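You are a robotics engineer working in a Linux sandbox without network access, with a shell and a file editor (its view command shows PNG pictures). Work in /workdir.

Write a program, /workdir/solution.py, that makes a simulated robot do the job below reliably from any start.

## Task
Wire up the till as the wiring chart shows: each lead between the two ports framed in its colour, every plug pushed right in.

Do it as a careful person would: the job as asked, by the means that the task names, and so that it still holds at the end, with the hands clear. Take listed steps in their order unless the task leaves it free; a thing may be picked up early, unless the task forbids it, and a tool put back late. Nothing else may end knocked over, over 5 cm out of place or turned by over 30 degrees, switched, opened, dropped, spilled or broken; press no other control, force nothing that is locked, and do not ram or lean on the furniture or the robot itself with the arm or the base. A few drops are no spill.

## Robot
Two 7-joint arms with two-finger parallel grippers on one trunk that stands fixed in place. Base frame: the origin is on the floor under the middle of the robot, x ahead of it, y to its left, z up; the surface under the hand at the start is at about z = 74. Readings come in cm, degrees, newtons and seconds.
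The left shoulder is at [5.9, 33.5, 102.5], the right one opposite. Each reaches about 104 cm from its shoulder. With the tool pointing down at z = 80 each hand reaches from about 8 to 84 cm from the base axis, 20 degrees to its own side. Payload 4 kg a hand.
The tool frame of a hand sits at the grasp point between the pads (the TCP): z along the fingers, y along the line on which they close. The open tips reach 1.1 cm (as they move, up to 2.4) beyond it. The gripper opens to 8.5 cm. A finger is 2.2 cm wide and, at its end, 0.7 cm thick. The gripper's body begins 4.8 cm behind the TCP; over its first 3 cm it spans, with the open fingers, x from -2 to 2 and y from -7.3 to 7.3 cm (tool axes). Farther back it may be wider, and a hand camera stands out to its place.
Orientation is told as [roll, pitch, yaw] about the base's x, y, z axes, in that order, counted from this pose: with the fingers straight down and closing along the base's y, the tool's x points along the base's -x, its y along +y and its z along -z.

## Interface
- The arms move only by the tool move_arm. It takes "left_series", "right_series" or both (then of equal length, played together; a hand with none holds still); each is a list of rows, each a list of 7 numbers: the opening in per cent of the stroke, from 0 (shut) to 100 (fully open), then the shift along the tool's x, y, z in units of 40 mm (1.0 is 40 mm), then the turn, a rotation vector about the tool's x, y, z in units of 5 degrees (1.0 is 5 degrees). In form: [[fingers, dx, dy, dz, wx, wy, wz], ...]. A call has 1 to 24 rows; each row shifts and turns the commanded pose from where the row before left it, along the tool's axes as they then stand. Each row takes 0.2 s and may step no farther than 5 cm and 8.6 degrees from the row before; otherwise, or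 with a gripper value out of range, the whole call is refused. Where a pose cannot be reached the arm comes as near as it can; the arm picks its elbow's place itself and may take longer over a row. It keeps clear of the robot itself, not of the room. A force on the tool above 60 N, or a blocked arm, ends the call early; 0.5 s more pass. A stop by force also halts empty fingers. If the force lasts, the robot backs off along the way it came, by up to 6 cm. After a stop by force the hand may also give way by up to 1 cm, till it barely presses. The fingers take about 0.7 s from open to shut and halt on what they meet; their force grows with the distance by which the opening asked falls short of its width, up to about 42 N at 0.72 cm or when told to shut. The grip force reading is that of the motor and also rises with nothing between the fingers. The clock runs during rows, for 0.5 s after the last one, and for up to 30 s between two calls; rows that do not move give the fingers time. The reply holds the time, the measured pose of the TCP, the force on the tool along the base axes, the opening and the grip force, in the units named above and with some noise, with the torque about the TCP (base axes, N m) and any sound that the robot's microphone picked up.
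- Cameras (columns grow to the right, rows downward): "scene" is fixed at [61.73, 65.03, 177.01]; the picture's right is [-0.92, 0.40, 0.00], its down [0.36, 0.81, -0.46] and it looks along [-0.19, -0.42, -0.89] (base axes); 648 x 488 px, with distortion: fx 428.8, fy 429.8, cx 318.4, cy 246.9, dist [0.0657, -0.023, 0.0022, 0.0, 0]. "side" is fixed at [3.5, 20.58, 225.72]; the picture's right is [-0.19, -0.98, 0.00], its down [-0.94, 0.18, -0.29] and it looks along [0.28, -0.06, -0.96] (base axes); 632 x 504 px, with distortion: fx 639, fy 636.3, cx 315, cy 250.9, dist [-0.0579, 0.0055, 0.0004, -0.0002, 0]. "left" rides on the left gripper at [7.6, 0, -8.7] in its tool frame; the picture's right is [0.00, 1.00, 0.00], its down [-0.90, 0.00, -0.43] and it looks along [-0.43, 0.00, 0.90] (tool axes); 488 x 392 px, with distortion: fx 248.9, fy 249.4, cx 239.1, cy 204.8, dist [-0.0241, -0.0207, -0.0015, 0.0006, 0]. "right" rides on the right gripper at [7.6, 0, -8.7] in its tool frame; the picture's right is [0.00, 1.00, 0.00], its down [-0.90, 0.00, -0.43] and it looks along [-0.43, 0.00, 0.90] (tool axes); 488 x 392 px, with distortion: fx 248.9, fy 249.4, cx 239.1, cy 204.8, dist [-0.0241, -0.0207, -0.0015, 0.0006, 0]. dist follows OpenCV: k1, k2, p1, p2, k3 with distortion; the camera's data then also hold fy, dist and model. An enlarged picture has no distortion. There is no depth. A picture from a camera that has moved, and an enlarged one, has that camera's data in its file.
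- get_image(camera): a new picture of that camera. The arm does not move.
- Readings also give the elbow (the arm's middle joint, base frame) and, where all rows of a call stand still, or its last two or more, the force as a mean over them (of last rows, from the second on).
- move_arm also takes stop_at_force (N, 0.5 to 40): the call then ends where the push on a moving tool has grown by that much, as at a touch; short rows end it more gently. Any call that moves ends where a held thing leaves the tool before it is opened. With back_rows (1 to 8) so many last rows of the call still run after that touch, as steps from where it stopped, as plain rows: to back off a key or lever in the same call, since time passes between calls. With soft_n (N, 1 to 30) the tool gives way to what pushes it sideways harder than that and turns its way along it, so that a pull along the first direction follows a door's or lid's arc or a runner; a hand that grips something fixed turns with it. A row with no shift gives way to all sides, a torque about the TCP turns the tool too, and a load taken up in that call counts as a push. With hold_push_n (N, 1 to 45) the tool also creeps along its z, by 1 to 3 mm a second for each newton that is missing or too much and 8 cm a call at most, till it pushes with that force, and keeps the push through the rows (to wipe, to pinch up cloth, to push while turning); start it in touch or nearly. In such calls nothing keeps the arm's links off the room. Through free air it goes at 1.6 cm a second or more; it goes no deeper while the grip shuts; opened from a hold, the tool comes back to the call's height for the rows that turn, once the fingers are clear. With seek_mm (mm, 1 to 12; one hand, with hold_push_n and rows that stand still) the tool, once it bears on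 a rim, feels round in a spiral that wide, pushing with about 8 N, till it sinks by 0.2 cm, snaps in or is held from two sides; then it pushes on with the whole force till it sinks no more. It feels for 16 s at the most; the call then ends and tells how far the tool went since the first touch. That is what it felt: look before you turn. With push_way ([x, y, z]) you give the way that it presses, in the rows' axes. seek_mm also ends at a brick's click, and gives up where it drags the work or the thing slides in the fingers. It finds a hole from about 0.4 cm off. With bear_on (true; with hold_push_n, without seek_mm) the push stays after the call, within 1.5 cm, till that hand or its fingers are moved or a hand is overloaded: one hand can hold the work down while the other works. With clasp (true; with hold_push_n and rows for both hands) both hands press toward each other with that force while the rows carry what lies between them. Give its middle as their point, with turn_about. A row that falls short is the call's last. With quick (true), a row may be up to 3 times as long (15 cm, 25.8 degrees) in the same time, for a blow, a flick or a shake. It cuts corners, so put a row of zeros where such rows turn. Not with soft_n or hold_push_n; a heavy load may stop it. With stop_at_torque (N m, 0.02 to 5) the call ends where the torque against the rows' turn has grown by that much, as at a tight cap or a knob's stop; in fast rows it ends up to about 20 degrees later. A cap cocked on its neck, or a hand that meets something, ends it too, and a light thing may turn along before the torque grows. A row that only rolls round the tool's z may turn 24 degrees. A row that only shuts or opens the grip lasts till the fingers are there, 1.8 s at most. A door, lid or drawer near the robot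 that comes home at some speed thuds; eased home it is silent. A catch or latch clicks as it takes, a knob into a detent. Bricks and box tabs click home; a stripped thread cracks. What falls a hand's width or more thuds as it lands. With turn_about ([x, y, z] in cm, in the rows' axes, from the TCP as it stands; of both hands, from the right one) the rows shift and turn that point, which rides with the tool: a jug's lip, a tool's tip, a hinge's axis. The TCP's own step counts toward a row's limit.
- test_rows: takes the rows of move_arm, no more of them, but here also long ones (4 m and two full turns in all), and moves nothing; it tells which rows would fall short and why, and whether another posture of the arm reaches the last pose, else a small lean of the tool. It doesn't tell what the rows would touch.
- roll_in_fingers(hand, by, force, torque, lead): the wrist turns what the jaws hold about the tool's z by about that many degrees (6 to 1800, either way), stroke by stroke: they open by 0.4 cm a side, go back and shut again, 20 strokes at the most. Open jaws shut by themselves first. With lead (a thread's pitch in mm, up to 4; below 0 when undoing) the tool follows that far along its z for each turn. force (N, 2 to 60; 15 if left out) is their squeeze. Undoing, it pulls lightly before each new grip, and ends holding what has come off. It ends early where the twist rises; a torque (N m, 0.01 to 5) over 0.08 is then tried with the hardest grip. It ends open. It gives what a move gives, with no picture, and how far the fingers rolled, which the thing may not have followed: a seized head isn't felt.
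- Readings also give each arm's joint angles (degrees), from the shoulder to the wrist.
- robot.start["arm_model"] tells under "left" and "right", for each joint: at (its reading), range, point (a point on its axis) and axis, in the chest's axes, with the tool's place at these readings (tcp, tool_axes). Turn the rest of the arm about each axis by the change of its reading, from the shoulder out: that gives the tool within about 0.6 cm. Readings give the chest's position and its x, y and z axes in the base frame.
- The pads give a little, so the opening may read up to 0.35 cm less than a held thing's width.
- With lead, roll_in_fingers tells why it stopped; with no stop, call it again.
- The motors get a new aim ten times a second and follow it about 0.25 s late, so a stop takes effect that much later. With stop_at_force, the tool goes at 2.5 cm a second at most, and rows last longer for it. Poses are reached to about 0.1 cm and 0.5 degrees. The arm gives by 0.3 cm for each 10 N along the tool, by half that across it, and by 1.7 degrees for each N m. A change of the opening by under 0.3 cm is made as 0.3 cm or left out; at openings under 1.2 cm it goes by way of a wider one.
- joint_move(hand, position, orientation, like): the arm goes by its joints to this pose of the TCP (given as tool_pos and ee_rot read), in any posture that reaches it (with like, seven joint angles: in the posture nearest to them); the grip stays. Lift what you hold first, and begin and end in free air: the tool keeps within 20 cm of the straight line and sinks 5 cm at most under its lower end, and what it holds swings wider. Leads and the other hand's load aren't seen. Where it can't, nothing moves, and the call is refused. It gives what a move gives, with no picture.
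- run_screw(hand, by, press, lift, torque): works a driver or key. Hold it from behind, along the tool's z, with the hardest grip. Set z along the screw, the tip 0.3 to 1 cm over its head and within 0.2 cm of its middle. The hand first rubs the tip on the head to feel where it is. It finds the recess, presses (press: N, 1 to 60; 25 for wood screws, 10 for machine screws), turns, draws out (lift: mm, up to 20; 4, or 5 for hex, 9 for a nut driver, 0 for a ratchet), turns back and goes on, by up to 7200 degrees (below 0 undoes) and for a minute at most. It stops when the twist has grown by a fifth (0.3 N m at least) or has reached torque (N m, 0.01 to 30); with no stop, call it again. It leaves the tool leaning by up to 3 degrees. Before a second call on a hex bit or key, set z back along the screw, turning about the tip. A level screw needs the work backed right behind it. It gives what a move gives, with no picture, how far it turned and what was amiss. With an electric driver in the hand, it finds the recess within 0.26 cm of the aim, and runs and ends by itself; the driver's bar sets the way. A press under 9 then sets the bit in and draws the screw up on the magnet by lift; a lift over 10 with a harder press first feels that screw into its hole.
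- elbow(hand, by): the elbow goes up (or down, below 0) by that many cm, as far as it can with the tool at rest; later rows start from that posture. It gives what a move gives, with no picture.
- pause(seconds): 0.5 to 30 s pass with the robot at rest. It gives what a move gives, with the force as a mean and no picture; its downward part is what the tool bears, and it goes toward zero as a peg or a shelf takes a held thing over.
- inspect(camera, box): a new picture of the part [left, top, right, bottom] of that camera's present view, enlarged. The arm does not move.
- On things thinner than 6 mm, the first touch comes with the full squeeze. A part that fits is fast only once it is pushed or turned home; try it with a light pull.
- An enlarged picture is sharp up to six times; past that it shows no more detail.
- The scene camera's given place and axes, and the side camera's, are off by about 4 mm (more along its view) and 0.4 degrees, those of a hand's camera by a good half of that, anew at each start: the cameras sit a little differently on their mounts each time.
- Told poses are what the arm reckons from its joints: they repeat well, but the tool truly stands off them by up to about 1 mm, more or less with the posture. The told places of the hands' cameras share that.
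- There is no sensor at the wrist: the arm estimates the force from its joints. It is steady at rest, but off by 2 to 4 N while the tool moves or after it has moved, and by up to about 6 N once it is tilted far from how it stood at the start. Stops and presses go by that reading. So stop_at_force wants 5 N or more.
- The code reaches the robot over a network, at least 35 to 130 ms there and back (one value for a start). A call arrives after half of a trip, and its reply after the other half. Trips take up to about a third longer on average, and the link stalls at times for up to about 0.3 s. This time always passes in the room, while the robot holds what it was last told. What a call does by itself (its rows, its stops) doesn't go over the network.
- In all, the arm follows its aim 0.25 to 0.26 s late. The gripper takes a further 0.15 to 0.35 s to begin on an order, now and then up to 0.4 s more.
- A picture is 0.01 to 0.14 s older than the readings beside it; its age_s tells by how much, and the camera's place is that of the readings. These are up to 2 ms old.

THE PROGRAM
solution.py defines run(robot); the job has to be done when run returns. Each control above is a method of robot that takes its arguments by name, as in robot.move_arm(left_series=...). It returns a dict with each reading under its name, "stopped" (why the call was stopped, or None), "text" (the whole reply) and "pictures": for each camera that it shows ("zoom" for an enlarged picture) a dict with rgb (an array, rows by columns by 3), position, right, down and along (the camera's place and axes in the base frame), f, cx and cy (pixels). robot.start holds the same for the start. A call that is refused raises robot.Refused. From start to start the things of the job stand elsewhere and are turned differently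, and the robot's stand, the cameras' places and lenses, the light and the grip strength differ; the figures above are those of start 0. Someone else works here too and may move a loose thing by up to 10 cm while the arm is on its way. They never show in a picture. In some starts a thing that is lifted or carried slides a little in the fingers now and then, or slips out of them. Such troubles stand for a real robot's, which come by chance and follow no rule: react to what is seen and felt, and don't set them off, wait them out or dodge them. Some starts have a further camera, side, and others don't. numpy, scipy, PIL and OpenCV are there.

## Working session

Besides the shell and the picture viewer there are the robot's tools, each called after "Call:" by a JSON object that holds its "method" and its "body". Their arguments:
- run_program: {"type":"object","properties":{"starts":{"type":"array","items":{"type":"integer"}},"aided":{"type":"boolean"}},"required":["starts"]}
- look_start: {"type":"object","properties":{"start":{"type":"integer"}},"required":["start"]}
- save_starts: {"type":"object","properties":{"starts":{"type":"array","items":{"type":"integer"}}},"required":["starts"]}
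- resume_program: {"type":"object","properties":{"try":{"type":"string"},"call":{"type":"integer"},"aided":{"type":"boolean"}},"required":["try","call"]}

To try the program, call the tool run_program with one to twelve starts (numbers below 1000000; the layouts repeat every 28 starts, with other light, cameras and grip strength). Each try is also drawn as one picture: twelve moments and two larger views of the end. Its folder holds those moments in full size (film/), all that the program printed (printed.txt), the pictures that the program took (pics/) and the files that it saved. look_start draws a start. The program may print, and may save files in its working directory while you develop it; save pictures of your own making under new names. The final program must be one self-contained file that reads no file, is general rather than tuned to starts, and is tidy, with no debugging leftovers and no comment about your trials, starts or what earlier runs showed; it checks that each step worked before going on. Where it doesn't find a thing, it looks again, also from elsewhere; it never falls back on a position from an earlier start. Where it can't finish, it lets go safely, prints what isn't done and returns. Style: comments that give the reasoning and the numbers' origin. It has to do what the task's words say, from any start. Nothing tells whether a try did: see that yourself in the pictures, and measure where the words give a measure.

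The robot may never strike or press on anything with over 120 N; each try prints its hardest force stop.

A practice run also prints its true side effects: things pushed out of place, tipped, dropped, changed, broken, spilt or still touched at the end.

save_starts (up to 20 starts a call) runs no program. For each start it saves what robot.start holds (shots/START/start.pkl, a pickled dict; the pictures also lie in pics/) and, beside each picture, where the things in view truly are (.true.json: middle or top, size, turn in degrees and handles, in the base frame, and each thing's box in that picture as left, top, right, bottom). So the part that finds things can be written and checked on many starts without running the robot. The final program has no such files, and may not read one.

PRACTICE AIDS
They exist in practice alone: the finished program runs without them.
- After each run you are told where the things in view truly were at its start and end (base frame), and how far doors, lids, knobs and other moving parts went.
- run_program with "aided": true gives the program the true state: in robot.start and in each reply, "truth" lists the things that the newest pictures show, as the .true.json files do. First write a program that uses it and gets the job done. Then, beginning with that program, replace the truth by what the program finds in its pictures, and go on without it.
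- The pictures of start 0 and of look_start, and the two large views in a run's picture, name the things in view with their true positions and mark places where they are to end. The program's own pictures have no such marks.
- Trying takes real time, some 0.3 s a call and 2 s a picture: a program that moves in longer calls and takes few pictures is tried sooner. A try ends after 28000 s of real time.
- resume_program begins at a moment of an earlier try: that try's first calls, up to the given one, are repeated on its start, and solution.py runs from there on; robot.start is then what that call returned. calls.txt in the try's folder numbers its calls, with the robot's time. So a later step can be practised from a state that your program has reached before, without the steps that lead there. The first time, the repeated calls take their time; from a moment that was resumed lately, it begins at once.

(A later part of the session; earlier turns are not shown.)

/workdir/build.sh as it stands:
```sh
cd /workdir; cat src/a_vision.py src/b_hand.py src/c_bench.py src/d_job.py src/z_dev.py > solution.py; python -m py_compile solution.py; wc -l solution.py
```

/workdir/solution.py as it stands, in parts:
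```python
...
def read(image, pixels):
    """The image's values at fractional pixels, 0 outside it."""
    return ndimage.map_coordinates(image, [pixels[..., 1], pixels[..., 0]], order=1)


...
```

```bash
cd /workdir && cat src/z_dev.py && sed -n 1,330p src/d_job.py
```

```text
# ---- development only
_log = open('log.txt', 'w'); _n = [0]; _calls = [0]
np.set_printoptions(precision=2, suppress=True, linewidth=200)
_fit = fit
def fit(view, pose, slack, outline, locate, reaches):
    last = []
    def spy(p):
        last[:] = outline(p); return last
    pose, seen = _fit(view, pose, slack, spy, locate, reaches)
    P = placed(pose, last[0])
    view.dbg = view.project(P) + last[1] * (last[2] * view.scale(P))[:, None], seen
    return pose, seen
def note(*a, view=None):
    tag = ''
    if view is not None:
        _n[0] += 1; tag = ' #%d' % _n[0]
        im = np.clip(view.rgb, 0, 255).astype(np.uint8).copy()
        for p, ok in zip(*getattr(view, 'dbg', ((), ()))):
            cv2.circle(im, (int(round(p[0])), int(round(p[1]))), 1, (0, 255, 255) if ok else (255, 0, 255), -1)
        cv2.imwrite('n%03d.jpg' % _n[0], im[..., ::-1])
    print('[%d]' % _calls[0], *['%.2f' % x if isinstance(x, (float, np.floating)) else x for x in a], tag, file=_log, flush=True)
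_run = run
class _Spy:
    def __init__(s, r): s._r = r
    def __getattr__(s, k):
        v = getattr(s._r, k)
        if k in ('start', 'Refused'): return v
        def f(**kw):
            _calls[0] += 1
            r = v(**kw)
            t = r.get('text', '')
            if 'heard' in t or r.get('stopped'): note('   ~', k, r.get('stopped'), [l for l in t.splitlines() if l.startswith('heard')])
            return r
        return f
def run(robot):
    try:
        _run(_Spy(robot))
    except Exception:
        import traceback; note(traceback.format_exc()); raise
FORCE_SHIFT = False
ROUNDS = 30
def note_survey(bench):
    ims = []
    for s in bench.overview.sights[:2]:
        im = np.clip(s.view.rgb, 0, 255).astype(np.uint8).copy()
        for p in bench.plugs:
            for q in s.view.project(p.cord)[::2]: cv2.circle(im, (int(round(q[0])), int(round(q[1]))), 0, (0, 0, 0), -1)
            cv2.circle(im, tuple(int(x) for x in s.view.project(p.pose[:3])), 3, (255, 0, 255), 1)
        ims.append(im[:350])
    class V: rgb = np.concatenate(ims, 1)
    note('survey', len(bench.overview.sights), ' '.join('%s(%.0f,%.0f,%.0f|%.1f|%.0f)' % (p.colour[0], *p.pose[[0, 1, 5]], p.score, len(p.cord) * .5)
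                            for p in sorted(bench.plugs, key=lambda p: p.pose[1])), view=V)


# ---------------------------------------------------------------- the job

STAND_OFF = 3.5  # from here the socket shows between the fingers, just over the plug's tip
TRAVEL = 15.0    # height of the TCP over the table at which the fingers clear the devices' fronts
MOST_TRIES = 7   # for one port


def first_guess_of_faces(hands):
    """The x at which the light table gives way to the dark devices, straight before each camera."""
    edges = []
    for hand in hands:
        view = View(hand.lens)
        x, y = np.meshgrid(np.arange(40.0, 85.0, 0.5), view.origin[1] + np.arange(-8.0, 8.0))
        light = read(view.rgb[..., 0], view.project(np.stack([x, y, 0 * x + hand.table], -1)))
        dark = ndimage.maximum_filter1d(light, 5, axis=1) < 0.5 * hand.white[0]
        edges += [x[0, row.argmax()] - 1.0 for row in dark if row.any()]
    return float(np.median(edges)) if edges else 60.0


class Job:
    def __init__(self, robot):
        self.hands = [Hand(robot, 'right'), Hand(robot, 'left')]
        self.bench = Bench(first_guess_of_faces(self.hands))

    # ------------------------------------------------------------ getting about

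    def hands_for(self, y):
        """Both hands, the one on this side first."""
        return self.hands if y < 0 else self.hands[::-1]

    def make_room(self, hand, *ys):
        """Keep the other hand 28 cm off these places: each is 15 cm wide, and the forearms splay."""
        other = self.hands[1 - self.hands.index(hand)]
        y = max(ys, key=lambda y: y * other.side)
        if (other.tool.place[1] - y) * other.side < 28:
            self.travel(other, self.lookout(other, y + other.side * 30))

    def path_to(self, hand, target):
        """Up, across and down, so that the fingers pass over everything."""
        if np.linalg.norm((target.place - hand.aim.place)[:2]) < 2.0 and np.linalg.norm(hand.aim.turn_to(target)) < 20:
            return [target]
        high = hand.table + TRAVEL
        return [tool.shifted((high - tool.place[2]) * UP) for tool in (hand.aim, target) if tool.place[2] < high] + [target]

    def travel(self, hand, target):
        """Bring an empty hand to a pose in free air, by way of its home posture if need be."""
        if not hand.reaches(*self.path_to(hand, target)):
            self.go_home(hand)
        hand.move(*self.path_to(hand, target), rest=1)

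    def go_home(self, hand):
        """The home pose is 30 cm over the table, higher than the till's screen."""
        home = Tool.at([45, hand.side * 24, hand.table + 32], 0, 0)
        if hand.tool.place[2] < home.place[2] - 6:
            try:
                hand.move(hand.aim.shifted((home.place[2] - 4 - hand.aim.place[2]) * UP))
            except Trouble:
                if hand.tool.place[2] < hand.table + 20:
                    raise
        if not hand.swing(home, HOME_JOINTS):
            hand.move(home)

    def lookout(self, hand, y, ahead=0.0):
        """A pose from which the camera looks down on the whole depth of table before the devices."""
        middle = self.bench.face - TABLE_DEPTH / 2 + 1
        camera = np.array([np.clip(middle + ahead, 34, 52), y, hand.table + 44])
        # The part of the picture that the fingers leave free is centred 8 degrees off the tool's z.
        tool = Tool.at(camera, 8.0 - np.degrees(np.arctan2(middle - camera[0], 44)), 0)
        return tool.shifted(-tool.axes @ hand.mount)

    # ------------------------------------------------------------ finding the ports

    def check_camera(self, hand):
        """Measure where the camera really sits, with bare table behind the finger tips."""
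        hand.open_to(STROKE * CHECK_OPENING / 100)
        for y, pitch in ((22, 15), (28, 20), (16, 25), (34, 10)):
            self.travel(hand, Tool.at([max(self.bench.face - 14, 38), hand.side * y, hand.table + 18], pitch, 0))
            view = hand.zoom(hand.tool.place + 1.3 * hand.tool.axes[:, 2], 3)
            error = camera_error(view, view.tool.pose(), hand.gap)
            note('camera', hand.name, error, view=view)
            if error is not None:
                hand.mount_error = error
                return

    def ports_near(self, hand, x, y, half_width, known):
        """The ports that show round (x, y) from 30 cm off, but for the `known` ones: colour and pose of each."""
        self.make_room(hand, y)
        self.travel(hand, Tool.at([max(x - 9.5, 41), y, hand.table + 20.5], -15, 0))
        view = hand.look()
        found, tried = [], 0
        for pose, _ in find_frames(view, hand.table, hand.white, (x - 9, x + 7), (y - half_width, y + half_width)):
            # The keys and the top edges of the devices line up behind the ports, and score less.
            if any(abs(pose[1] - port.pose[1]) < 3.5 for port in known + found):
                continue
            view = hand.zoom(pose[:3], 5)
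            pose, share = fit_port(view, pose, None, (1, 1, 0.5, 0, 0, 10), search=(0.9, 0.6))
            colour = frame_colour(view, pose, hand.white)
            note('port', colour, pose, share, view=view)
            if share > 0.7 and sum(port.colour == colour for port in known + found) < 2:
                found.append(Port(colour, pose))
            tried += 1
            if tried == 8 or len(known + found) == 2 * len(KINDS):
                break
        return found

    def find_ports(self):
        """Look along the row of devices, and again from other places till all ten ports are known."""
        bench = self.bench
        for ahead, out in ((0, 24), (0, 10), (0, 38), (7, 24), (-7, 24), (7, 10), (-7, 10), (7, 38), (-7, 38)):
            for hand in self.hands:
                if len(bench.ports) < 2 * len(KINDS):
                    with suppress(Trouble):
                        bench.ports += self.ports_near(hand, bench.face + ahead, hand.side * out - 2, 26, bench.ports)
        bench.ports.sort(key=lambda port: port.pose[1])
        if bench.ports:
            bench.face, _, height = np.median([port.pose[:3] for port in bench.ports], axis=0)
            bench.middle = (bench.ports[0].pose[1] + bench.ports[-1].pose[1]) / 2
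            for hand in self.hands:
                hand.table = height - PORT_HEIGHT
        note('table', self.hands[0].table, 'face', bench.face, bench.middle)

    def find_again(self, port):
        """Look for a port whose device has moved."""
        bench = self.bench
        known = [other for other in bench.ports if other is not port and np.linalg.norm(other.pose[:2] - port.pose[:2]) > 9]
        for ahead, aside in ((0, 0), (0, 7), (0, -7), (-8, 0)):
            x, y = port.pose[:2] + [ahead, aside]
            found = self.ports_near(self.hands_for(y)[0], x, y, 13, [bench.mate(port)] + known[:0])
            found = [other.pose for other in found if other.colour == port.colour]
            if found:
                bench.port_moved(port, np.r_[found[0][:2], port.pose[2], found[0][3:]])
                return
        raise Trouble(f'a {port.colour} port is not to be found')

    def gauge_table(self, hand):
        """Take the table's height from a port seen as closely as when plugging in.

        A frame's size gives its distance to about 0.03 cm from there, and to 0.2 cm from afar.
        """
        ports = sorted(self.bench.ports, key=lambda port: abs(port.pose[1] - self.bench.middle - hand.side * 14))
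        for port in ports[:3]:
            kind = KINDS[port.colour]
            self.make_room(hand, port.pose[1])
            self.travel(hand, grip_pose(backed(port.pose, STAND_OFF + 1, 1.5), kind))
            view = hand.zoom(port.pose[:3], 4)
            pose, share = fit_port(view, port.pose, kind, (1, 1, 1, 0, 0, 3))
            note('gauge', hand.name, pose, share, view=view)
            if share > 0.8:
                hand.table = pose[2] - PORT_HEIGHT
                return

    # ------------------------------------------------------------ finding the plugs

    def plugs_in(self, hand, sight, places, colour):
        """The loose plugs of one colour that a picture shows at these places."""
        places = places[places[:, 0] < self.bench.face_at(places[:, 1]) + 0.5]
        # A seated plug seems to lie where the line of sight through it meets the table.
        origin = sight.view.origin
        for port in self.bench.ports:
            if port.seated and port.colour == colour:
                body = backed(port.pose, BODY / 2 + 0.3)[:3]
                seems = origin + (body - origin) * (origin[2] - hand.table - 0.6) / (origin[2] - body[2])
                places = places[np.linalg.norm(places - seems[:2], axis=1) > 2.6]
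        return [Plug(colour, pose, score) for pose, score in find_plugs(sight, colour, hand.table, places)]

    def survey(self):
        """Find the loose plugs and trace their cords, looking from more places while some are missing."""
        bench = self.bench
        wanted = {colour: sum(port.colour == colour and not port.seated for port in bench.ports) for colour in KINDS}
        places = np.mgrid[bench.face - TABLE_DEPTH - 2:bench.face + 4:0.15,
                          bench.middle - 58:bench.middle + 62:0.15].reshape(2, -1).T
        sights, seen = [], []
        for out, ahead in ((24, 0), (42, 0), (10, -6), (28, 8)):
            for hand in self.hands:
                y = bench.middle + hand.side * out
                with suppress(Trouble):
                    self.make_room(hand, y)
                    self.travel(hand, self.lookout(hand, y, ahead))
                    sights.append(hand.sight([bench.face - TABLE_DEPTH, y, hand.table], 1.5))
                    seen += [plug for colour in KINDS if wanted[colour]
                             for plug in self.plugs_in(hand, sights[-1], places, colour)]
            bench.plugs = []
            for plug in sorted(seen, key=lambda plug: -plug.score):
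                alike = [other for other in bench.plugs if other.colour == plug.colour]
                if len(alike) < wanted[plug.colour] and all(
                        np.linalg.norm(backed(other.pose, BODY / 2)[:2] - backed(plug.pose, BODY / 2)[:2]) > 1.7
                        for other in alike):
                    bench.plugs.append(plug)
            if len(bench.plugs) == sum(wanted.values()):
                break
        if not sights:
            raise Trouble('neither hand got to where it can see the table')
        bench.overview, table = Overview(sights), self.hands[0].table
        for plug in bench.plugs:
            plug.cord = trace_cord(bench.overview, plug.colour, plug.pose, table)
        # A plug that doesn't show is at the far end of the cord from the one that does.
        for colour in KINDS:
            ends = [plug.pose for plug in bench.plugs if plug.colour == colour]
            ends += [port.pose for port in bench.ports if port.colour == colour and port.seated]
            if len(ends) == 1 and wanted[colour]:
                cord = trace_cord(bench.overview, colour, ends[0], table)[::-1]
                if len(cord) * CORD_STEP > CORD_LENGTH / 2:
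                    end = np.r_[cord[0, :2], table + KINDS[colour].height / 2, 0, 0, yaw_of(cord[0] - cord[2])]
                    bench.plugs.append(Plug(colour, backed(end, -BODY - SLEEVE), 0.0, cord, hidden=True))
        note_survey(bench)

    # ------------------------------------------------------------ taking a plug

    def plan(self, plug, port):
        """A hand and a lean with which both the plug and its port are in reach, or None."""
        kind = KINDS[plug.colour]
        for hand in self.hands_for(plug.pose[1] + port.pose[1]):
            self.make_room(hand, plug.pose[1], port.pose[1])
            for pitch in dict.fromkeys(pitch for pitch, _ in self.bench.grips(plug)):
                grip, seat = grip_pose(plug.pose, kind, pitch), grip_pose(port.pose, kind, pitch)
                over, ready = grip.shifted(7 * UP), seat.shifted(-STAND_OFF * heading(port.pose[5]))
                if hand.reaches(*self.path_to(hand, over), grip, grip.shifted(12 * UP), ready.shifted(9 * UP), ready,
                                seat.shifted(heading(port.pose[5]))):
                    return hand, pitch
        return None

    def close_look(self, hand, plug, pitch):
        """Hover over a plug and correct its pose. Returns where on its body the fingers have room, or None."""
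        kind = KINDS[plug.colour]
        hand.open_to(kind.width + SPARE)
        for _ in range(3):
            self.travel(hand, grip_pose(plug.pose, kind, pitch).shifted(7 * UP))
            sight = hand.sight(backed(plug.pose, BODY)[:3], 1.8)
            near = backed(plug.pose, BODY / 2)[:2] + np.mgrid[-3:3:0.1, -3:3:0.1].reshape(2, -1).T
            plugs = self.plugs_in(hand, sight, near, plug.colour)
            if not plugs:
                note('close: none', view=sight.view)
                if sight.amount([plug.colour], placed(plug.pose, flat(np.linspace(-BODY, 0, 12), (0,)))).mean() > 0.25:
                    return None
                raise Trouble(f'the {plug.colour} plug is not where it was')
            pose, share = fit_plug(sight, plug.colour, plugs[0].pose, (1, 1, 0, 0, 0, 10))
            moved, turn = np.linalg.norm(pose[:2] - plug.pose[:2]), abs(wrapped(pose[5] - plug.pose[5]))
            note('close', plug.colour, pose, share, 'moved', moved, turn, 'covered %.3f' % covered(sight, plug.colour, pose), [round(crowding(sight, plug.colour, pose, back, kind.width, close=True), 3) for back in GRIPS], view=sight.view)
            if turn > 60 or share < 0.5 or covered(sight, plug.colour, pose) > CROWDED:
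                return None
            plug.pose = pose
            if moved < 1.5 and turn < 15:
                return next((back for lean, back in self.bench.grips(plug) if lean == pitch
                             and crowding(sight, plug.colour, pose, back, kind.width, close=True) < CROWDED), None)
        return None

    def see_held(self, hand, colour, pose):
        """The pose of the plug in the fingers, from a picture that also shows what lies ahead of it."""
        sight = hand.sight(placed(pose, [-0.7, 0.0, 0.5]), 2.7)
        pose, share = fit_plug(sight, colour, carried(pose, hand.tool, sight.view.tool), (0.7, 0.5, 0, 0, 0, 0.3),
                               (0.8, 0.4, 0.2, 0.1))
        return sight, pose, share

    def close_on(self, hand, grip):
        """Come down on something and shut the fingers."""
        hand.feel(grip.shifted(0.3 * UP))
        hand.move(grip, step=0.5, rest=1)
        hand.settle(grip, 0.12)
        hand.open_to(0)

    def grasp(self, hand, colour, pose, pitch, back):
        """Take a plug from above, and note where it sits in the fingers."""
        kind = KINDS[colour]
        self.close_on(hand, grip_pose(pose, kind, pitch, back))
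        # The pads square the plug up and centre it.
        closing = hand.tool.axes[:, 1]
        centred = np.r_[pose[:3] - ((pose[:3] - hand.tool.place) @ closing) * closing, 0, 0, yaw_of(closing) - 90]
        sight, seen, share = self.see_held(hand, colour, centred)
        note('grasp', colour, 'gap', hand.gap, hand.force, (seen - centred)[:3] @ turned(*centred[3:]), share, 'covered %.3f' % covered(sight, colour, seen), view=sight.view)
        if abs(hand.gap - kind.width) > 0.15 or covered(sight, colour, seen) > 0.04:
            raise Trouble(f'the fingers did not close on the {colour} plug alone')
        return Hold(colour, seen, sight.view.tool)

    def let_go(self, hand, width):
        """Take the load off the arm, open and rise straight up."""
        with suppress(Trouble):
            hand.move(hand.tool, step=0.5, rest=1, loaded=True)
        hand.open_to(width + SPARE)
        hand.move(hand.aim.shifted(6 * UP), step=1.5)

    # ------------------------------------------------------------ moving a plug to a better place

    def pinch(self, plug, port):
        """Take a plug's cord at the nearest place that is clear. Returns the hand and its hold."""
        tried = []
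        for length, pose in self.bench.pinch_places(plug, port):
            if len(tried) == 8:
                break
            if any(abs(length - other) < 2.0 for other in tried):
                continue
            # The cord is round, so the hand may as well face the other way. Upright, the whole
            # of each finger tip gets down to it.
            flips = sorted((0, 180), key=lambda flip: abs(wrapped(pose[5] + flip - 30)))
            flips = [flip for flip in flips if self.bench.has_room(
                Tool.at(np.r_[pose[:2], self.hands[0].table + TIP_REACH], 0, pose[5] + flip), CORD + SPARE)]
            if flips:
                tried.append(length)
            for hand, flip in product(self.hands_for(pose[1]), flips):
                def grip(pose):
                    return Tool.at(np.r_[pose[:2], hand.table + TIP_REACH + 0.03], 0, pose[5] + flip)
                self.make_room(hand, pose[1])
                if not hand.reaches(*self.path_to(hand, grip(pose).shifted(7 * UP)), grip(pose)):
                    continue
                hand.open_to(CORD + SPARE)
                self.travel(hand, grip(pose).shifted(7 * UP))
                sight = hand.sight(pose[:3], 1.8)
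                found = find_cord(sight, plug.colour, pose)
                crowd = 1 if found is None else crowding(sight, plug.colour, found, 0, CORD, close=True)
                note('pinch', hand.name, length, flip, pose, found, 'crowd %.3f' % crowd, view=sight.view)
                if crowd > CROWDED:
                    break
                hand.move(grip(found).shifted(7 * UP))
                self.close_on(hand, grip(found))
                ahead = np.r_[backed(found, -length - SLEEVE - BODY)[:2], plug.pose[2], 0, 0, found[5]]
                return hand, Hold(plug.colour, ahead, grip(found), length)
        raise Trouble(f'the {plug.colour} cord can be taken nowhere')

    def lay_down(self, hand, hold, plug, port):
        """Lay a held lead's plug on clear table, drawing it backward so that it trails straight."""
        high = max(hand.aim.place[2], hand.table + TRAVEL - 3)
        for spot in self.bench.spots(plug, port, hold.slack)[:60:3]:
            down = hold.tool_for(spot).shifted(0.1 * UP)
            over = down.shifted((high - down.place[2]) * UP + 0.8 * hold.slack * heading(spot[5]))
            low = down.shifted(1.0 * UP + 0.25 * hold.slack * heading(spot[5]))
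            path = [hand.aim.shifted((high - hand.aim.place[2]) * UP), over, low, down]
            self.make_room(hand, down.place[1])
            if self.bench.has_room(down, 3.0) and hand.reaches(*path):
                note('lay down', spot)
```

```bash
cd /workdir && sed -n 331,800p src/d_job.py
```

```text
                hand.feel(*path)
                return
        hand.feel(hold.tool.shifted((hand.aim.place[2] - hold.tool.place[2]) * UP), hold.tool.shifted(0.3 * UP))

    def shift(self, plug, port):
        """Draw a plug out by its cord from wherever it lies, and lay it down in the open."""
        note('== shift', plug.colour, plug.pose, 'hidden', plug.hidden, 'hooked', self.bench.hooked(plug, port), 'grips', len(self.bench.grips(plug)))
        port.shift_first = False
        hand, hold = self.pinch(plug, port)
        note('pinched', hand.gap, hand.force, view=hand.look())
        try:
            # Backward first, so that the plug comes out from under what lies on it; then up, till it hangs free.
            back = -heading(hold.plug[5])
            out = hand.aim.shifted(4 * back + 0.6 * UP)
            up = out.shifted(3 * back + min(hold.slack + 6, 14) * UP)
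            if not (self.bench.has_room(out, CORD) and self.bench.has_room(up, CORD) and hand.reaches(out, up)):
                out, up = hand.aim, hand.aim.shifted(min(hold.slack + 8, 16) * UP)
            hand.feel(out, up)
            note('lifted', hand.gap, hand.force, view=hand.look())
            self.lay_down(hand, hold, plug, port)
        finally:
            self.let_go(hand, CORD)

    # ------------------------------------------------------------ plugging in

    def line_up(self, hand, hold, port):
        """From the stand-off, see where the plug now sits in the fingers and measure the port beyond it."""
        sight, seen, share = self.see_held(hand, hold.colour, hold.plug_at(hand.tool))
        expected = hold.plug_at(sight.view.tool)
        slid = (seen - expected)[:3] @ heading(expected[5])
        note('held', hand.gap, 'slid', slid, share, 'covered %.3f' % covered(sight, hold.colour, seen), view=sight.view)
        hold.plug = backed(hold.plug, -slid)
        prior = np.r_[port.pose[:2], hand.table + PORT_HEIGHT, port.pose[3:]]
        pose, share = fit_port(sight.view, prior, KINDS[hold.colour], (1, 1, 0, 0, 0, 3), part=0.55, search=(1.2, 0.7))
        note('gap port', pose - prior, share, view=sight.view)
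        if share < 0.55:
            port.lost = True
            raise Trouble(f'the {port.colour} port is not where it was')
        self.bench.port_moved(port, pose)

    def push(self, hand, hold, port):
        """Push the plug at the port in small steps; True if it snapped in."""
        kind, way = KINDS[hold.colour], heading(port.pose[5])
        rest, advance = hand.force, 0.6
        log = []
        while True:
            hand.move(hand.aim.shifted(advance * way), step=0.2, loaded=True)
            force = (rest - hand.force) @ way
            depth = (hold.plug_at(hand.tool)[:3] - port.pose[:3]) @ way
            log.append('%.2f/%.0f' % (depth, force))
            # A loose device slides back to its rail first. A tip that has missed stands on the face.
            if 'snap' in hand.heard or force > 46 or depth > 4.5 or (force > 14 and depth < -0.65 * kind.tip):
                break
            advance = 0.3
        note('push', ' '.join(log), hand.heard, hand.force - rest, hand.gap)
        if depth > 0.25:
            self.bench.port_moved(port, backed(port.pose, 0.1 - depth))
        return 'snap' in hand.heard

    def plug_in(self, hand, hold, port):
        """Carry a held plug to its port and push it home."""
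        kind = KINDS[hold.colour]
        ready = hold.tool_for(backed(port.pose, STAND_OFF))
        # Carried high, half the cord hangs in the air instead of raking over the other leads.
        hand.feel(*(tool.shifted((hand.table + TRAVEL - tool.place[2]) * UP) for tool in (hand.aim, ready)), ready)
        for lift in (0.0, 0.12, -0.12):
            self.line_up(hand, hold, port)
            start = hold.tool_for(backed(port.pose, kind.tip + 0.3, lift))
            hand.move(start, step=0.8, rest=1)
            hand.settle(start, 0.04)
            if self.push(hand, hold, port):
                return
            hand.feel(hold.tool_for(backed(port.pose, STAND_OFF)))
        raise Trouble(f'the {port.colour} plug did not go in')

    def connect(self, plug, port):
        """Seat a plug; False if it can't be taken as it lies."""
        plan = self.plan(plug, port)
        note('==', plug.colour, plan and (plan[0].name, plan[1]), plug.pose, port.pose)
        if plan is None:
            return False
        hand, pitch = plan
        back = self.close_look(hand, plug, pitch)
        if back is None:
            return False
        width = KINDS[plug.colour].width
        try:
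            port.shift_first = True
            hold = self.grasp(hand, plug.colour, plug.pose, pitch, back)
            port.shift_first = False
            try:
                self.plug_in(hand, hold, port)
            except Trouble:
                if abs(hand.gap - width) < 0.3:
                    self.lay_down(hand, hold, plug, port)
                raise
        finally:
            self.let_go(hand, width)
        port.seated = True
        self.check(port, hand)
        return True

    # ------------------------------------------------------------ checking

    def plug_in_port(self, hand, port):
        """The pose of the plug that stands in a port, or None."""
        kind = KINDS[port.colour]
        for _ in range(2):
            self.make_room(hand, port.pose[1])
            self.travel(hand, grip_pose(port.pose, kind).shifted(6 * UP))
            sight = hand.sight(backed(port.pose, 1.0)[:3], 3)
            prior = np.r_[port.pose[:2], hand.table + PORT_HEIGHT, port.pose[3:]]
            pose, share = fit_port(sight.view, prior, None, (1, 1, 0, 0, 0, 3), search=(1.2, 0.9))
            note('seat port', pose - prior, share, view=sight.view)
            if share > 0.45:
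                self.bench.port_moved(port, pose)
                fits = [fit_plug(sight, port.colour, backed(pose, out), (1, 0.2, 0, 0, 0, 3)) for out in (0.0, 0.7)]
                plug, share = max(fits, key=lambda found: found[1])
                note('seat plug', plug - pose, share, view=sight.view)
                return plug if share > 0.5 and np.linalg.norm(plug[:2] - pose[:2]) < kind.tip + 0.2 else None
            self.find_again(port)
        raise Trouble(f'the {port.colour} port does not show clearly')

    def check(self, port, hand=None):
        """See that a port's plug is right in, and push it home if it stands off the face."""
        hand, kind = hand or self.hands_for(port.pose[1])[0], KINDS[port.colour]
        hand.open_to(kind.width + SPARE)
        plug = self.plug_in_port(hand, port)
        port.seated = plug is not None
        # The catch takes 0.3 cm short of home, and the picture is good to half of that.
        if port.seated and (port.pose - plug)[:3] @ heading(port.pose[5]) > 0.2:
            try:
                self.push(hand, self.grasp(hand, port.colour, plug, PITCH, GRIP_AT), port)
            finally:
                self.let_go(hand, kind.width)
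            port.seated = self.plug_in_port(hand, port) is not None

    def step(self):
        """Look at the table and deal with one plug; False if there is none to deal with."""
        bench = self.bench
        for port in bench.ports:
            if port.lost:
                self.find_again(port)
        self.survey()
        for port in bench.ports:
            body = placed(port.pose, flat((-1.2, -2.0, -2.8), (0,)))
            if port.seated and bench.overview.sees(body).all() and bench.overview.amount([port.colour], body).mean() < 0.3:
                note('seated plug missing', port.colour, port.pose)
                self.check(port)
                return True
        pairs = [(plug, port) for plug, port in bench.pairs() if port.tries < MOST_TRIES]
        if not pairs:
            return False
        note('costs', ' '.join('%s%.0f:%.1f' % (p.colour[0], p.pose[1], bench.cost(p, q)) for p, q in pairs))
        plug, port = min(pairs, key=lambda pair: bench.cost(*pair))
        port.tries += 1
        if FORCE_SHIFT and port.tries == 1: port.shift_first = True
        if bench.awkward(plug, port) or not self.connect(plug, port):
            self.shift(plug, port)
            port.tries -= 0.9
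        return True

    def run(self):
        bench = self.bench
        for hand in self.hands:
            self.go_home(hand)
        for hand in self.hands:
            self.check_camera(hand)
        self.find_ports()
        for hand in self.hands:
            self.gauge_table(hand)
        for _ in range(ROUNDS):
            try:
                if all(port.seated for port in bench.ports):
                    for port in bench.ports:
                        self.check(port)
                    if all(port.seated for port in bench.ports):
                        break
                if not self.step():
                    break
            except Trouble as trouble:
                note('TROUBLE', trouble)
        for hand in self.hands:
            self.travel(hand, self.lookout(hand, bench.middle + hand.side * 24))
            hand.look()
        print('seated', sum(port.seated for port in bench.ports))


def run(robot):
    Job(robot).run()
```

```bash
cd /workdir && cat > undef.py <<'EOF'
import ast, builtins, sys, symtable
src = open(sys.argv[1] if len(sys.argv)>1 else 'solution.py').read()
top = symtable.symtable(src, 's', 'exec')
defined = {s.get_name() for s in top.get_symbols() if s.is_assigned() or s.is_imported() or s.is_namespace()} | set(dir(builtins))
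used=set()
def walk(t):
    for s in t.get_symbols():
        if s.is_global() and s.is_referenced():
            used.add(s.get_name())
            if s.get_name() not in defined: print('undefined', s.get_name(), 'in', t.get_name())
        if t.get_type()=='function' and s.is_local() and s.is_assigned() and not s.is_referenced() and s.get_name()!='_' and not any(s.get_name() in [x.get_name() for x in c.get_symbols()] for c in t.get_children()):
            print('unused local', s.get_name(), 'in', t.get_name())
    for c in t.get_children(): walk(c)
walk(top)
for s in top.get_symbols():
    if s.is_referenced(): used.add(s.get_name())
print('unused globals', sorted(s.get_name() for s in top.get_symbols() if (s.is_assigned() or s.is_imported()) and s.get_name() not in used))
tree=ast.parse(src)
attrs={n.attr for n in ast.walk(tree) if isinstance(n,ast.Attribute)}
for c in tree.body:
    if isinstance(c,ast.ClassDef):
        for f in c.body:
            if isinstance(f,ast.FunctionDef) and f.name not in attrs and not f.name.startswith('__'): print('unused method', c.name, f.name)
EOF
sh build.sh; python undef.py; cat sh.py; ls runs | tail -5; nproc
```

```text
1527 solution.py
unused local pixels in amount
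unused local zero in rectangle
unused local one in rectangle
unused local pixels in mean
unused local y in plug_corners
unused local z in plug_corners
unused local piece in find_cord
unused local own in hooked
unused local kind in grips
unused local high in path_to
unused local places in survey
unused globals ['PAD_THICKNESS']
import sys,cv2,glob,numpy as np
from mont import mont
# usage: sh.py cols run:n,c317,f3,045_zoom ...   n: overlay, cN: last picture at or before call N, fN: film frame
def pic_of_call(run,c):
    calls=[int(l.split()[0]) for l in open(f'runs/{run}/calls.txt') if 'inspect' in l or 'get_image' in l]
    pics=sorted((p for p in glob.glob(f'runs/{run}/pics/*.png') if '/000_' not in p),key=lambda p:int(p.split('/')[-1].split('_')[0]))
    calls=calls[len(calls)-len(pics):]
    return pics[max(i for i,k in enumerate(calls) if k<=c)]
if __name__=='__main__':
    ims=[]
    for a in sys.argv[2:]:
        run,ns=a.split(':')
        for n in ns.split(','):
            if n.isdigit(): f=f'runs/{run}/n{int(n):03d}.jpg'
            elif n[0]=='c': f=pic_of_call(run,int(n[1:]))
            elif n[0]=='f': f=sorted(glob.glob(f'runs/{run}/film/*'))[int(n[1:])]
            else: f=f'runs/{run}/pics/{n}.png'
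            im=cv2.imread(f)[...,::-1].copy(); cv2.putText(im,run[4:]+' '+n,(4,16),0,.5,(255,0,255),2); ims.append(im)
    mont(ims,int(sys.argv[1]),'view/a.png')
012_start17
012_start22
012_start4
012_start5
013_start0
2
```

Call:
{"method": "run_program", "body": {"starts": [0,1,5,10]}}

```text
start 0: the program ran to its end; ended at 722 s after 633 calls; force stops 0; side effects: none; picture: runs/014_start0/film.png
truly, at the start (base frame, cm): yellow lead middle [30.1, 14.5, 74.3]; yellow plug middle [43.2, 10.6, 74.5], turned -87.0 degrees; yellow plug middle [42.3, 20.5, 74.5], turned -85.0 degrees; blue lead middle [29.5, 27.2, 74.3]; blue plug middle [43.2, 28.5, 74.7], turned -63.0 degrees; blue plug middle [38.7, 37.4, 74.7], turned -63.0 degrees; green lead middle [36.4, -16.9, 74.3]; green plug middle [48.6, -11.0, 74.5], turned -86.0 degrees; green plug middle [49.3, -20.9, 74.5], turned -86.0 degrees; red lead middle [37.0, 4.2, 74.3]; red plug middle [50.4, 7.9, 74.6], turned -96.0 degrees; red plug middle [49.3, -2.1, 74.6], turned -96.0 degrees; white lead middle [36.3, -32.5, 74.3]; white plug middle [48.6, -26.7, 74.6], turned -86.0 degrees; white plug middle [49.3, -36.6, 74.6], turned -86.0 degrees; card terminal middle [63.0, -20.5, 77.6], turned -90.0 degrees
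truly, at the end (base frame, cm): yellow lead middle [44.0, 23.2, 75.9]; yellow plug middle [54.9, 10.9, 78.0], turned -90.0 degrees; yellow plug middle [54.9, 36.9, 78.0], turned -88.0 degrees; blue lead middle [44.2, 17.8, 76.2]; blue plug middle [55.1, 5.5, 78.0], turned -91.0 degrees; blue plug middle [55.1, 22.3, 78.0], turned -90.0 degrees; green lead middle [43.2, -10.7, 75.8]; green plug middle [54.9, -0.1, 78.0], turned -89.0 degrees; green plug middle [54.9, -20.5, 77.9], turned -90.0 degrees; red lead middle [43.8, -18.1, 76.1]; red plug middle [55.1, -5.5, 78.0], turned -90.0 degrees; red plug middle [55.2, -30.4, 78.0], turned -90.0 degrees; white lead middle [44.5, -25.4, 75.9]; white plug middle [54.9, -11.1, 77.9], turned -88.0 degrees; white plug middle [54.9, -40.0, 78.0], turned -93.0 degrees; receipt printer middle [63.1, 22.3, 79.9], turned -90.0 degrees
seated 10

start 1: the program ran to its end; ended at 841 s after 672 calls; force stops 0; side effects: none; picture: runs/014_start1/film.png
truly, at the start (base frame, cm): yellow lead middle [33.1, 2.3, 74.4]; yellow plug middle [47.0, 3.2, 74.5], turned -69.0 degrees; yellow plug middle [42.3, 11.8, 74.5], turned -67.0 degrees; blue lead middle [31.2, 29.1, 74.3]; blue plug middle [41.8, 20.4, 74.7], turned -108.0 degrees; blue plug middle [44.9, 29.9, 74.7], turned -108.0 degrees; green lead middle [26.4, -8.7, 74.4]; green plug middle [39.6, -10.6, 74.5], turned -116.0 degrees; green plug middle [34.9, -19.5, 74.5], turned -118.0 degrees; red lead middle [35.7, -13.3, 74.4]; red plug middle [46.9, -7.6, 74.6], turned -74.0 degrees; red plug middle [49.8, -17.2, 74.6], turned -73.0 degrees; white lead middle [37.5, -38.1, 74.3]; white plug middle [50.7, -34.9, 74.6], turned -98.0 degrees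; white plug middle [49.3, -44.8, 74.6], turned -98.0 degrees; receipt printer middle [60.4, 12.1, 79.9], turned -88.0 degrees
truly, at the end (base frame, cm): yellow lead middle [40.3, 9.8, 76.2]; yellow plug middle [38.4, -6.8, 78.0], turned -70.0 degrees; yellow plug middle [54.8, 26.0, 78.0], turned -87.0 degrees; blue lead middle [32.1, -7.9, 76.5]; blue plug middle [40.8, -11.9, 78.0], turned -67.0 degrees; blue plug middle [44.5, 6.1, 78.0], turned -59.0 degrees; green lead middle [29.7, -20.8, 75.1]; green plug middle [40.0, -15.2, 74.5], turned -120.0 degrees; green plug middle [30.0, -19.7, 78.0], turned -134.0 degrees; red lead middle [39.1, -32.8, 75.9]; red plug middle [45.3, -21.9, 77.9], turned -67.0 degrees; red plug middle [54.8, -42.4, 78.0], turned -83.0 degrees; white lead middle [40.7, -38.8, 75.3]; white plug middle [47.3, -26.9, 77.9], turned -70.0 degrees; white plug middle [54.9, -50.0, 78.0], turned -91.0 degrees; receipt printer middle [51.5, 10.0, 79.9], turned -62.0 degrees
seated 9

start 5: the program ran to its end; ended at 839 s after 895 calls; force stops 4, the hardest at 60 N; side effects: none; picture: runs/014_start5/film.png
truly, at the start (base frame, cm): yellow lead middle [42.2, 16.5, 74.3]; yellow plug middle [55.7, 15.0, 74.5], turned -75.0 degrees; yellow plug middle [53.1, 24.6, 74.5], turned -75.0 degrees; blue lead middle [37.7, 34.6, 74.3]; blue plug middle [51.3, 36.7, 74.7], turned -60.0 degrees; blue plug middle [46.3, 45.4, 74.7], turned -60.0 degrees; green lead middle [33.3, -10.7, 74.3]; green plug middle [45.2, -4.8, 74.6], turned -89.0 degrees; green plug middle [46.5, -15.3, 74.6], turned -88.0 degrees; red lead middle [41.4, -10.2, 74.4]; red plug middle [49.1, 1.3, 74.6], turned -56.0 degrees; red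 plug middle [54.7, -7.0, 74.6], turned -53.0 degrees; white lead middle [40.5, -13.6, 74.4]; white plug middle [54.3, -14.5, 74.7], turned -112.0 degrees; white plug middle [49.6, -23.2, 74.6], turned -115.0 degrees; card terminal middle [68.0, -15.5, 77.6], turned -90.0 degrees
truly, at the end (base frame, cm): yellow lead middle [48.7, 28.3, 75.9]; yellow plug middle [59.9, 16.0, 78.0], turned -92.0 degrees; yellow plug middle [59.9, 40.6, 78.0], turned -88.0 degrees; blue lead middle [39.4, 26.7, 75.4]; blue plug middle [43.6, 16.5, 74.7], turned -138.0 degrees; blue plug middle [56.8, 27.4, 78.0], turned -87.0 degrees; green lead middle [47.1, -4.5, 75.2]; green plug middle [59.9, 5.0, 78.0], turned -90.0 degrees; green plug middle [57.4, -17.3, 74.7], turned -109.0 degrees; red lead middle [50.7, -12.1, 76.2]; red plug middle [60.2, -0.6, 78.0], turned -89.0 degrees; red plug middle [59.6, -25.2, 77.9], turned -93.0 degrees; white lead middle [51.2, -20.0, 75.9]; white plug middle [59.9, -6.1, 78.1], turned -89.0 degrees; white plug middle [60.0, -34.5, 78.0], turned -117.0 degrees; receipt printer middle [64.8, 27.9, 79.9], turned -86.0 degrees
seated 7

start 10: the program ran to its end; ended at 647 s after 543 calls; force stops 0; side effects: none; picture: runs/014_start10/film.png
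truly, at the start (base frame, cm): yellow lead middle [46.2, -0.2, 74.5]; yellow plug middle [60.1, -0.3, 74.5], turned -70.0 degrees; yellow plug middle [55.6, 9.4, 74.6], turned -67.0 degrees; blue lead middle [36.3, 22.7, 74.2]; blue plug middle [48.5, 16.4, 74.7], turned -96.0 degrees; blue plug middle [49.5, 26.3, 74.7], turned -96.0 degrees; green lead middle [44.8, -34.3, 74.3]; green plug middle [54.1, -24.4, 74.5], turned -65.0 degrees; green plug middle [58.3, -33.5, 74.5], turned -65.0 degrees; red lead middle [45.5, 1.5, 74.3]; red plug middle [59.1, 4.1, 74.6], turned -96.0 degrees; red plug middle [57.2, -5.5, 74.6], turned -101.0 degrees; white lead middle [42.1, -43.1, 74.4]; white plug middle [54.6, -37.8, 74.7], turned -90.0 degrees; white plug middle [54.9, -47.9, 74.6], turned -89.0 degrees; receipt printer middle [71.3, 14.0, 79.9], turned -92.0 degrees
truly, at the end (base frame, cm): yellow lead middle [53.9, 14.3, 75.8]; yellow plug middle [64.9, 1.8, 78.0], turned -92.0 degrees; yellow plug middle [64.9, 27.5, 78.0], turned -89.0 degrees; blue lead middle [53.9, 8.1, 76.2]; blue plug middle [65.1, -3.8, 78.0], turned -90.0 degrees; blue plug middle [65.1, 14.0, 78.0], turned -92.0 degrees; green lead middle [53.2, -19.8, 75.7]; green plug middle [64.9, -9.3, 78.0], turned -88.0 degrees; green plug middle [64.9, -29.8, 77.9], turned -92.0 degrees; red lead middle [53.9, -27.5, 76.1]; red plug middle [65.1, -14.7, 78.1], turned -90.0 degrees; red plug middle [65.2, -40.3, 78.0], turned -90.0 degrees; white lead middle [54.5, -34.5, 76.0]; white plug middle [65.0, -20.3, 78.0], turned -89.0 degrees; white plug middle [64.7, -49.7, 78.0], turned -98.0 degrees; receipt printer middle [73.1, 13.9, 79.9], turned -90.0 degrees
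seated 10
```

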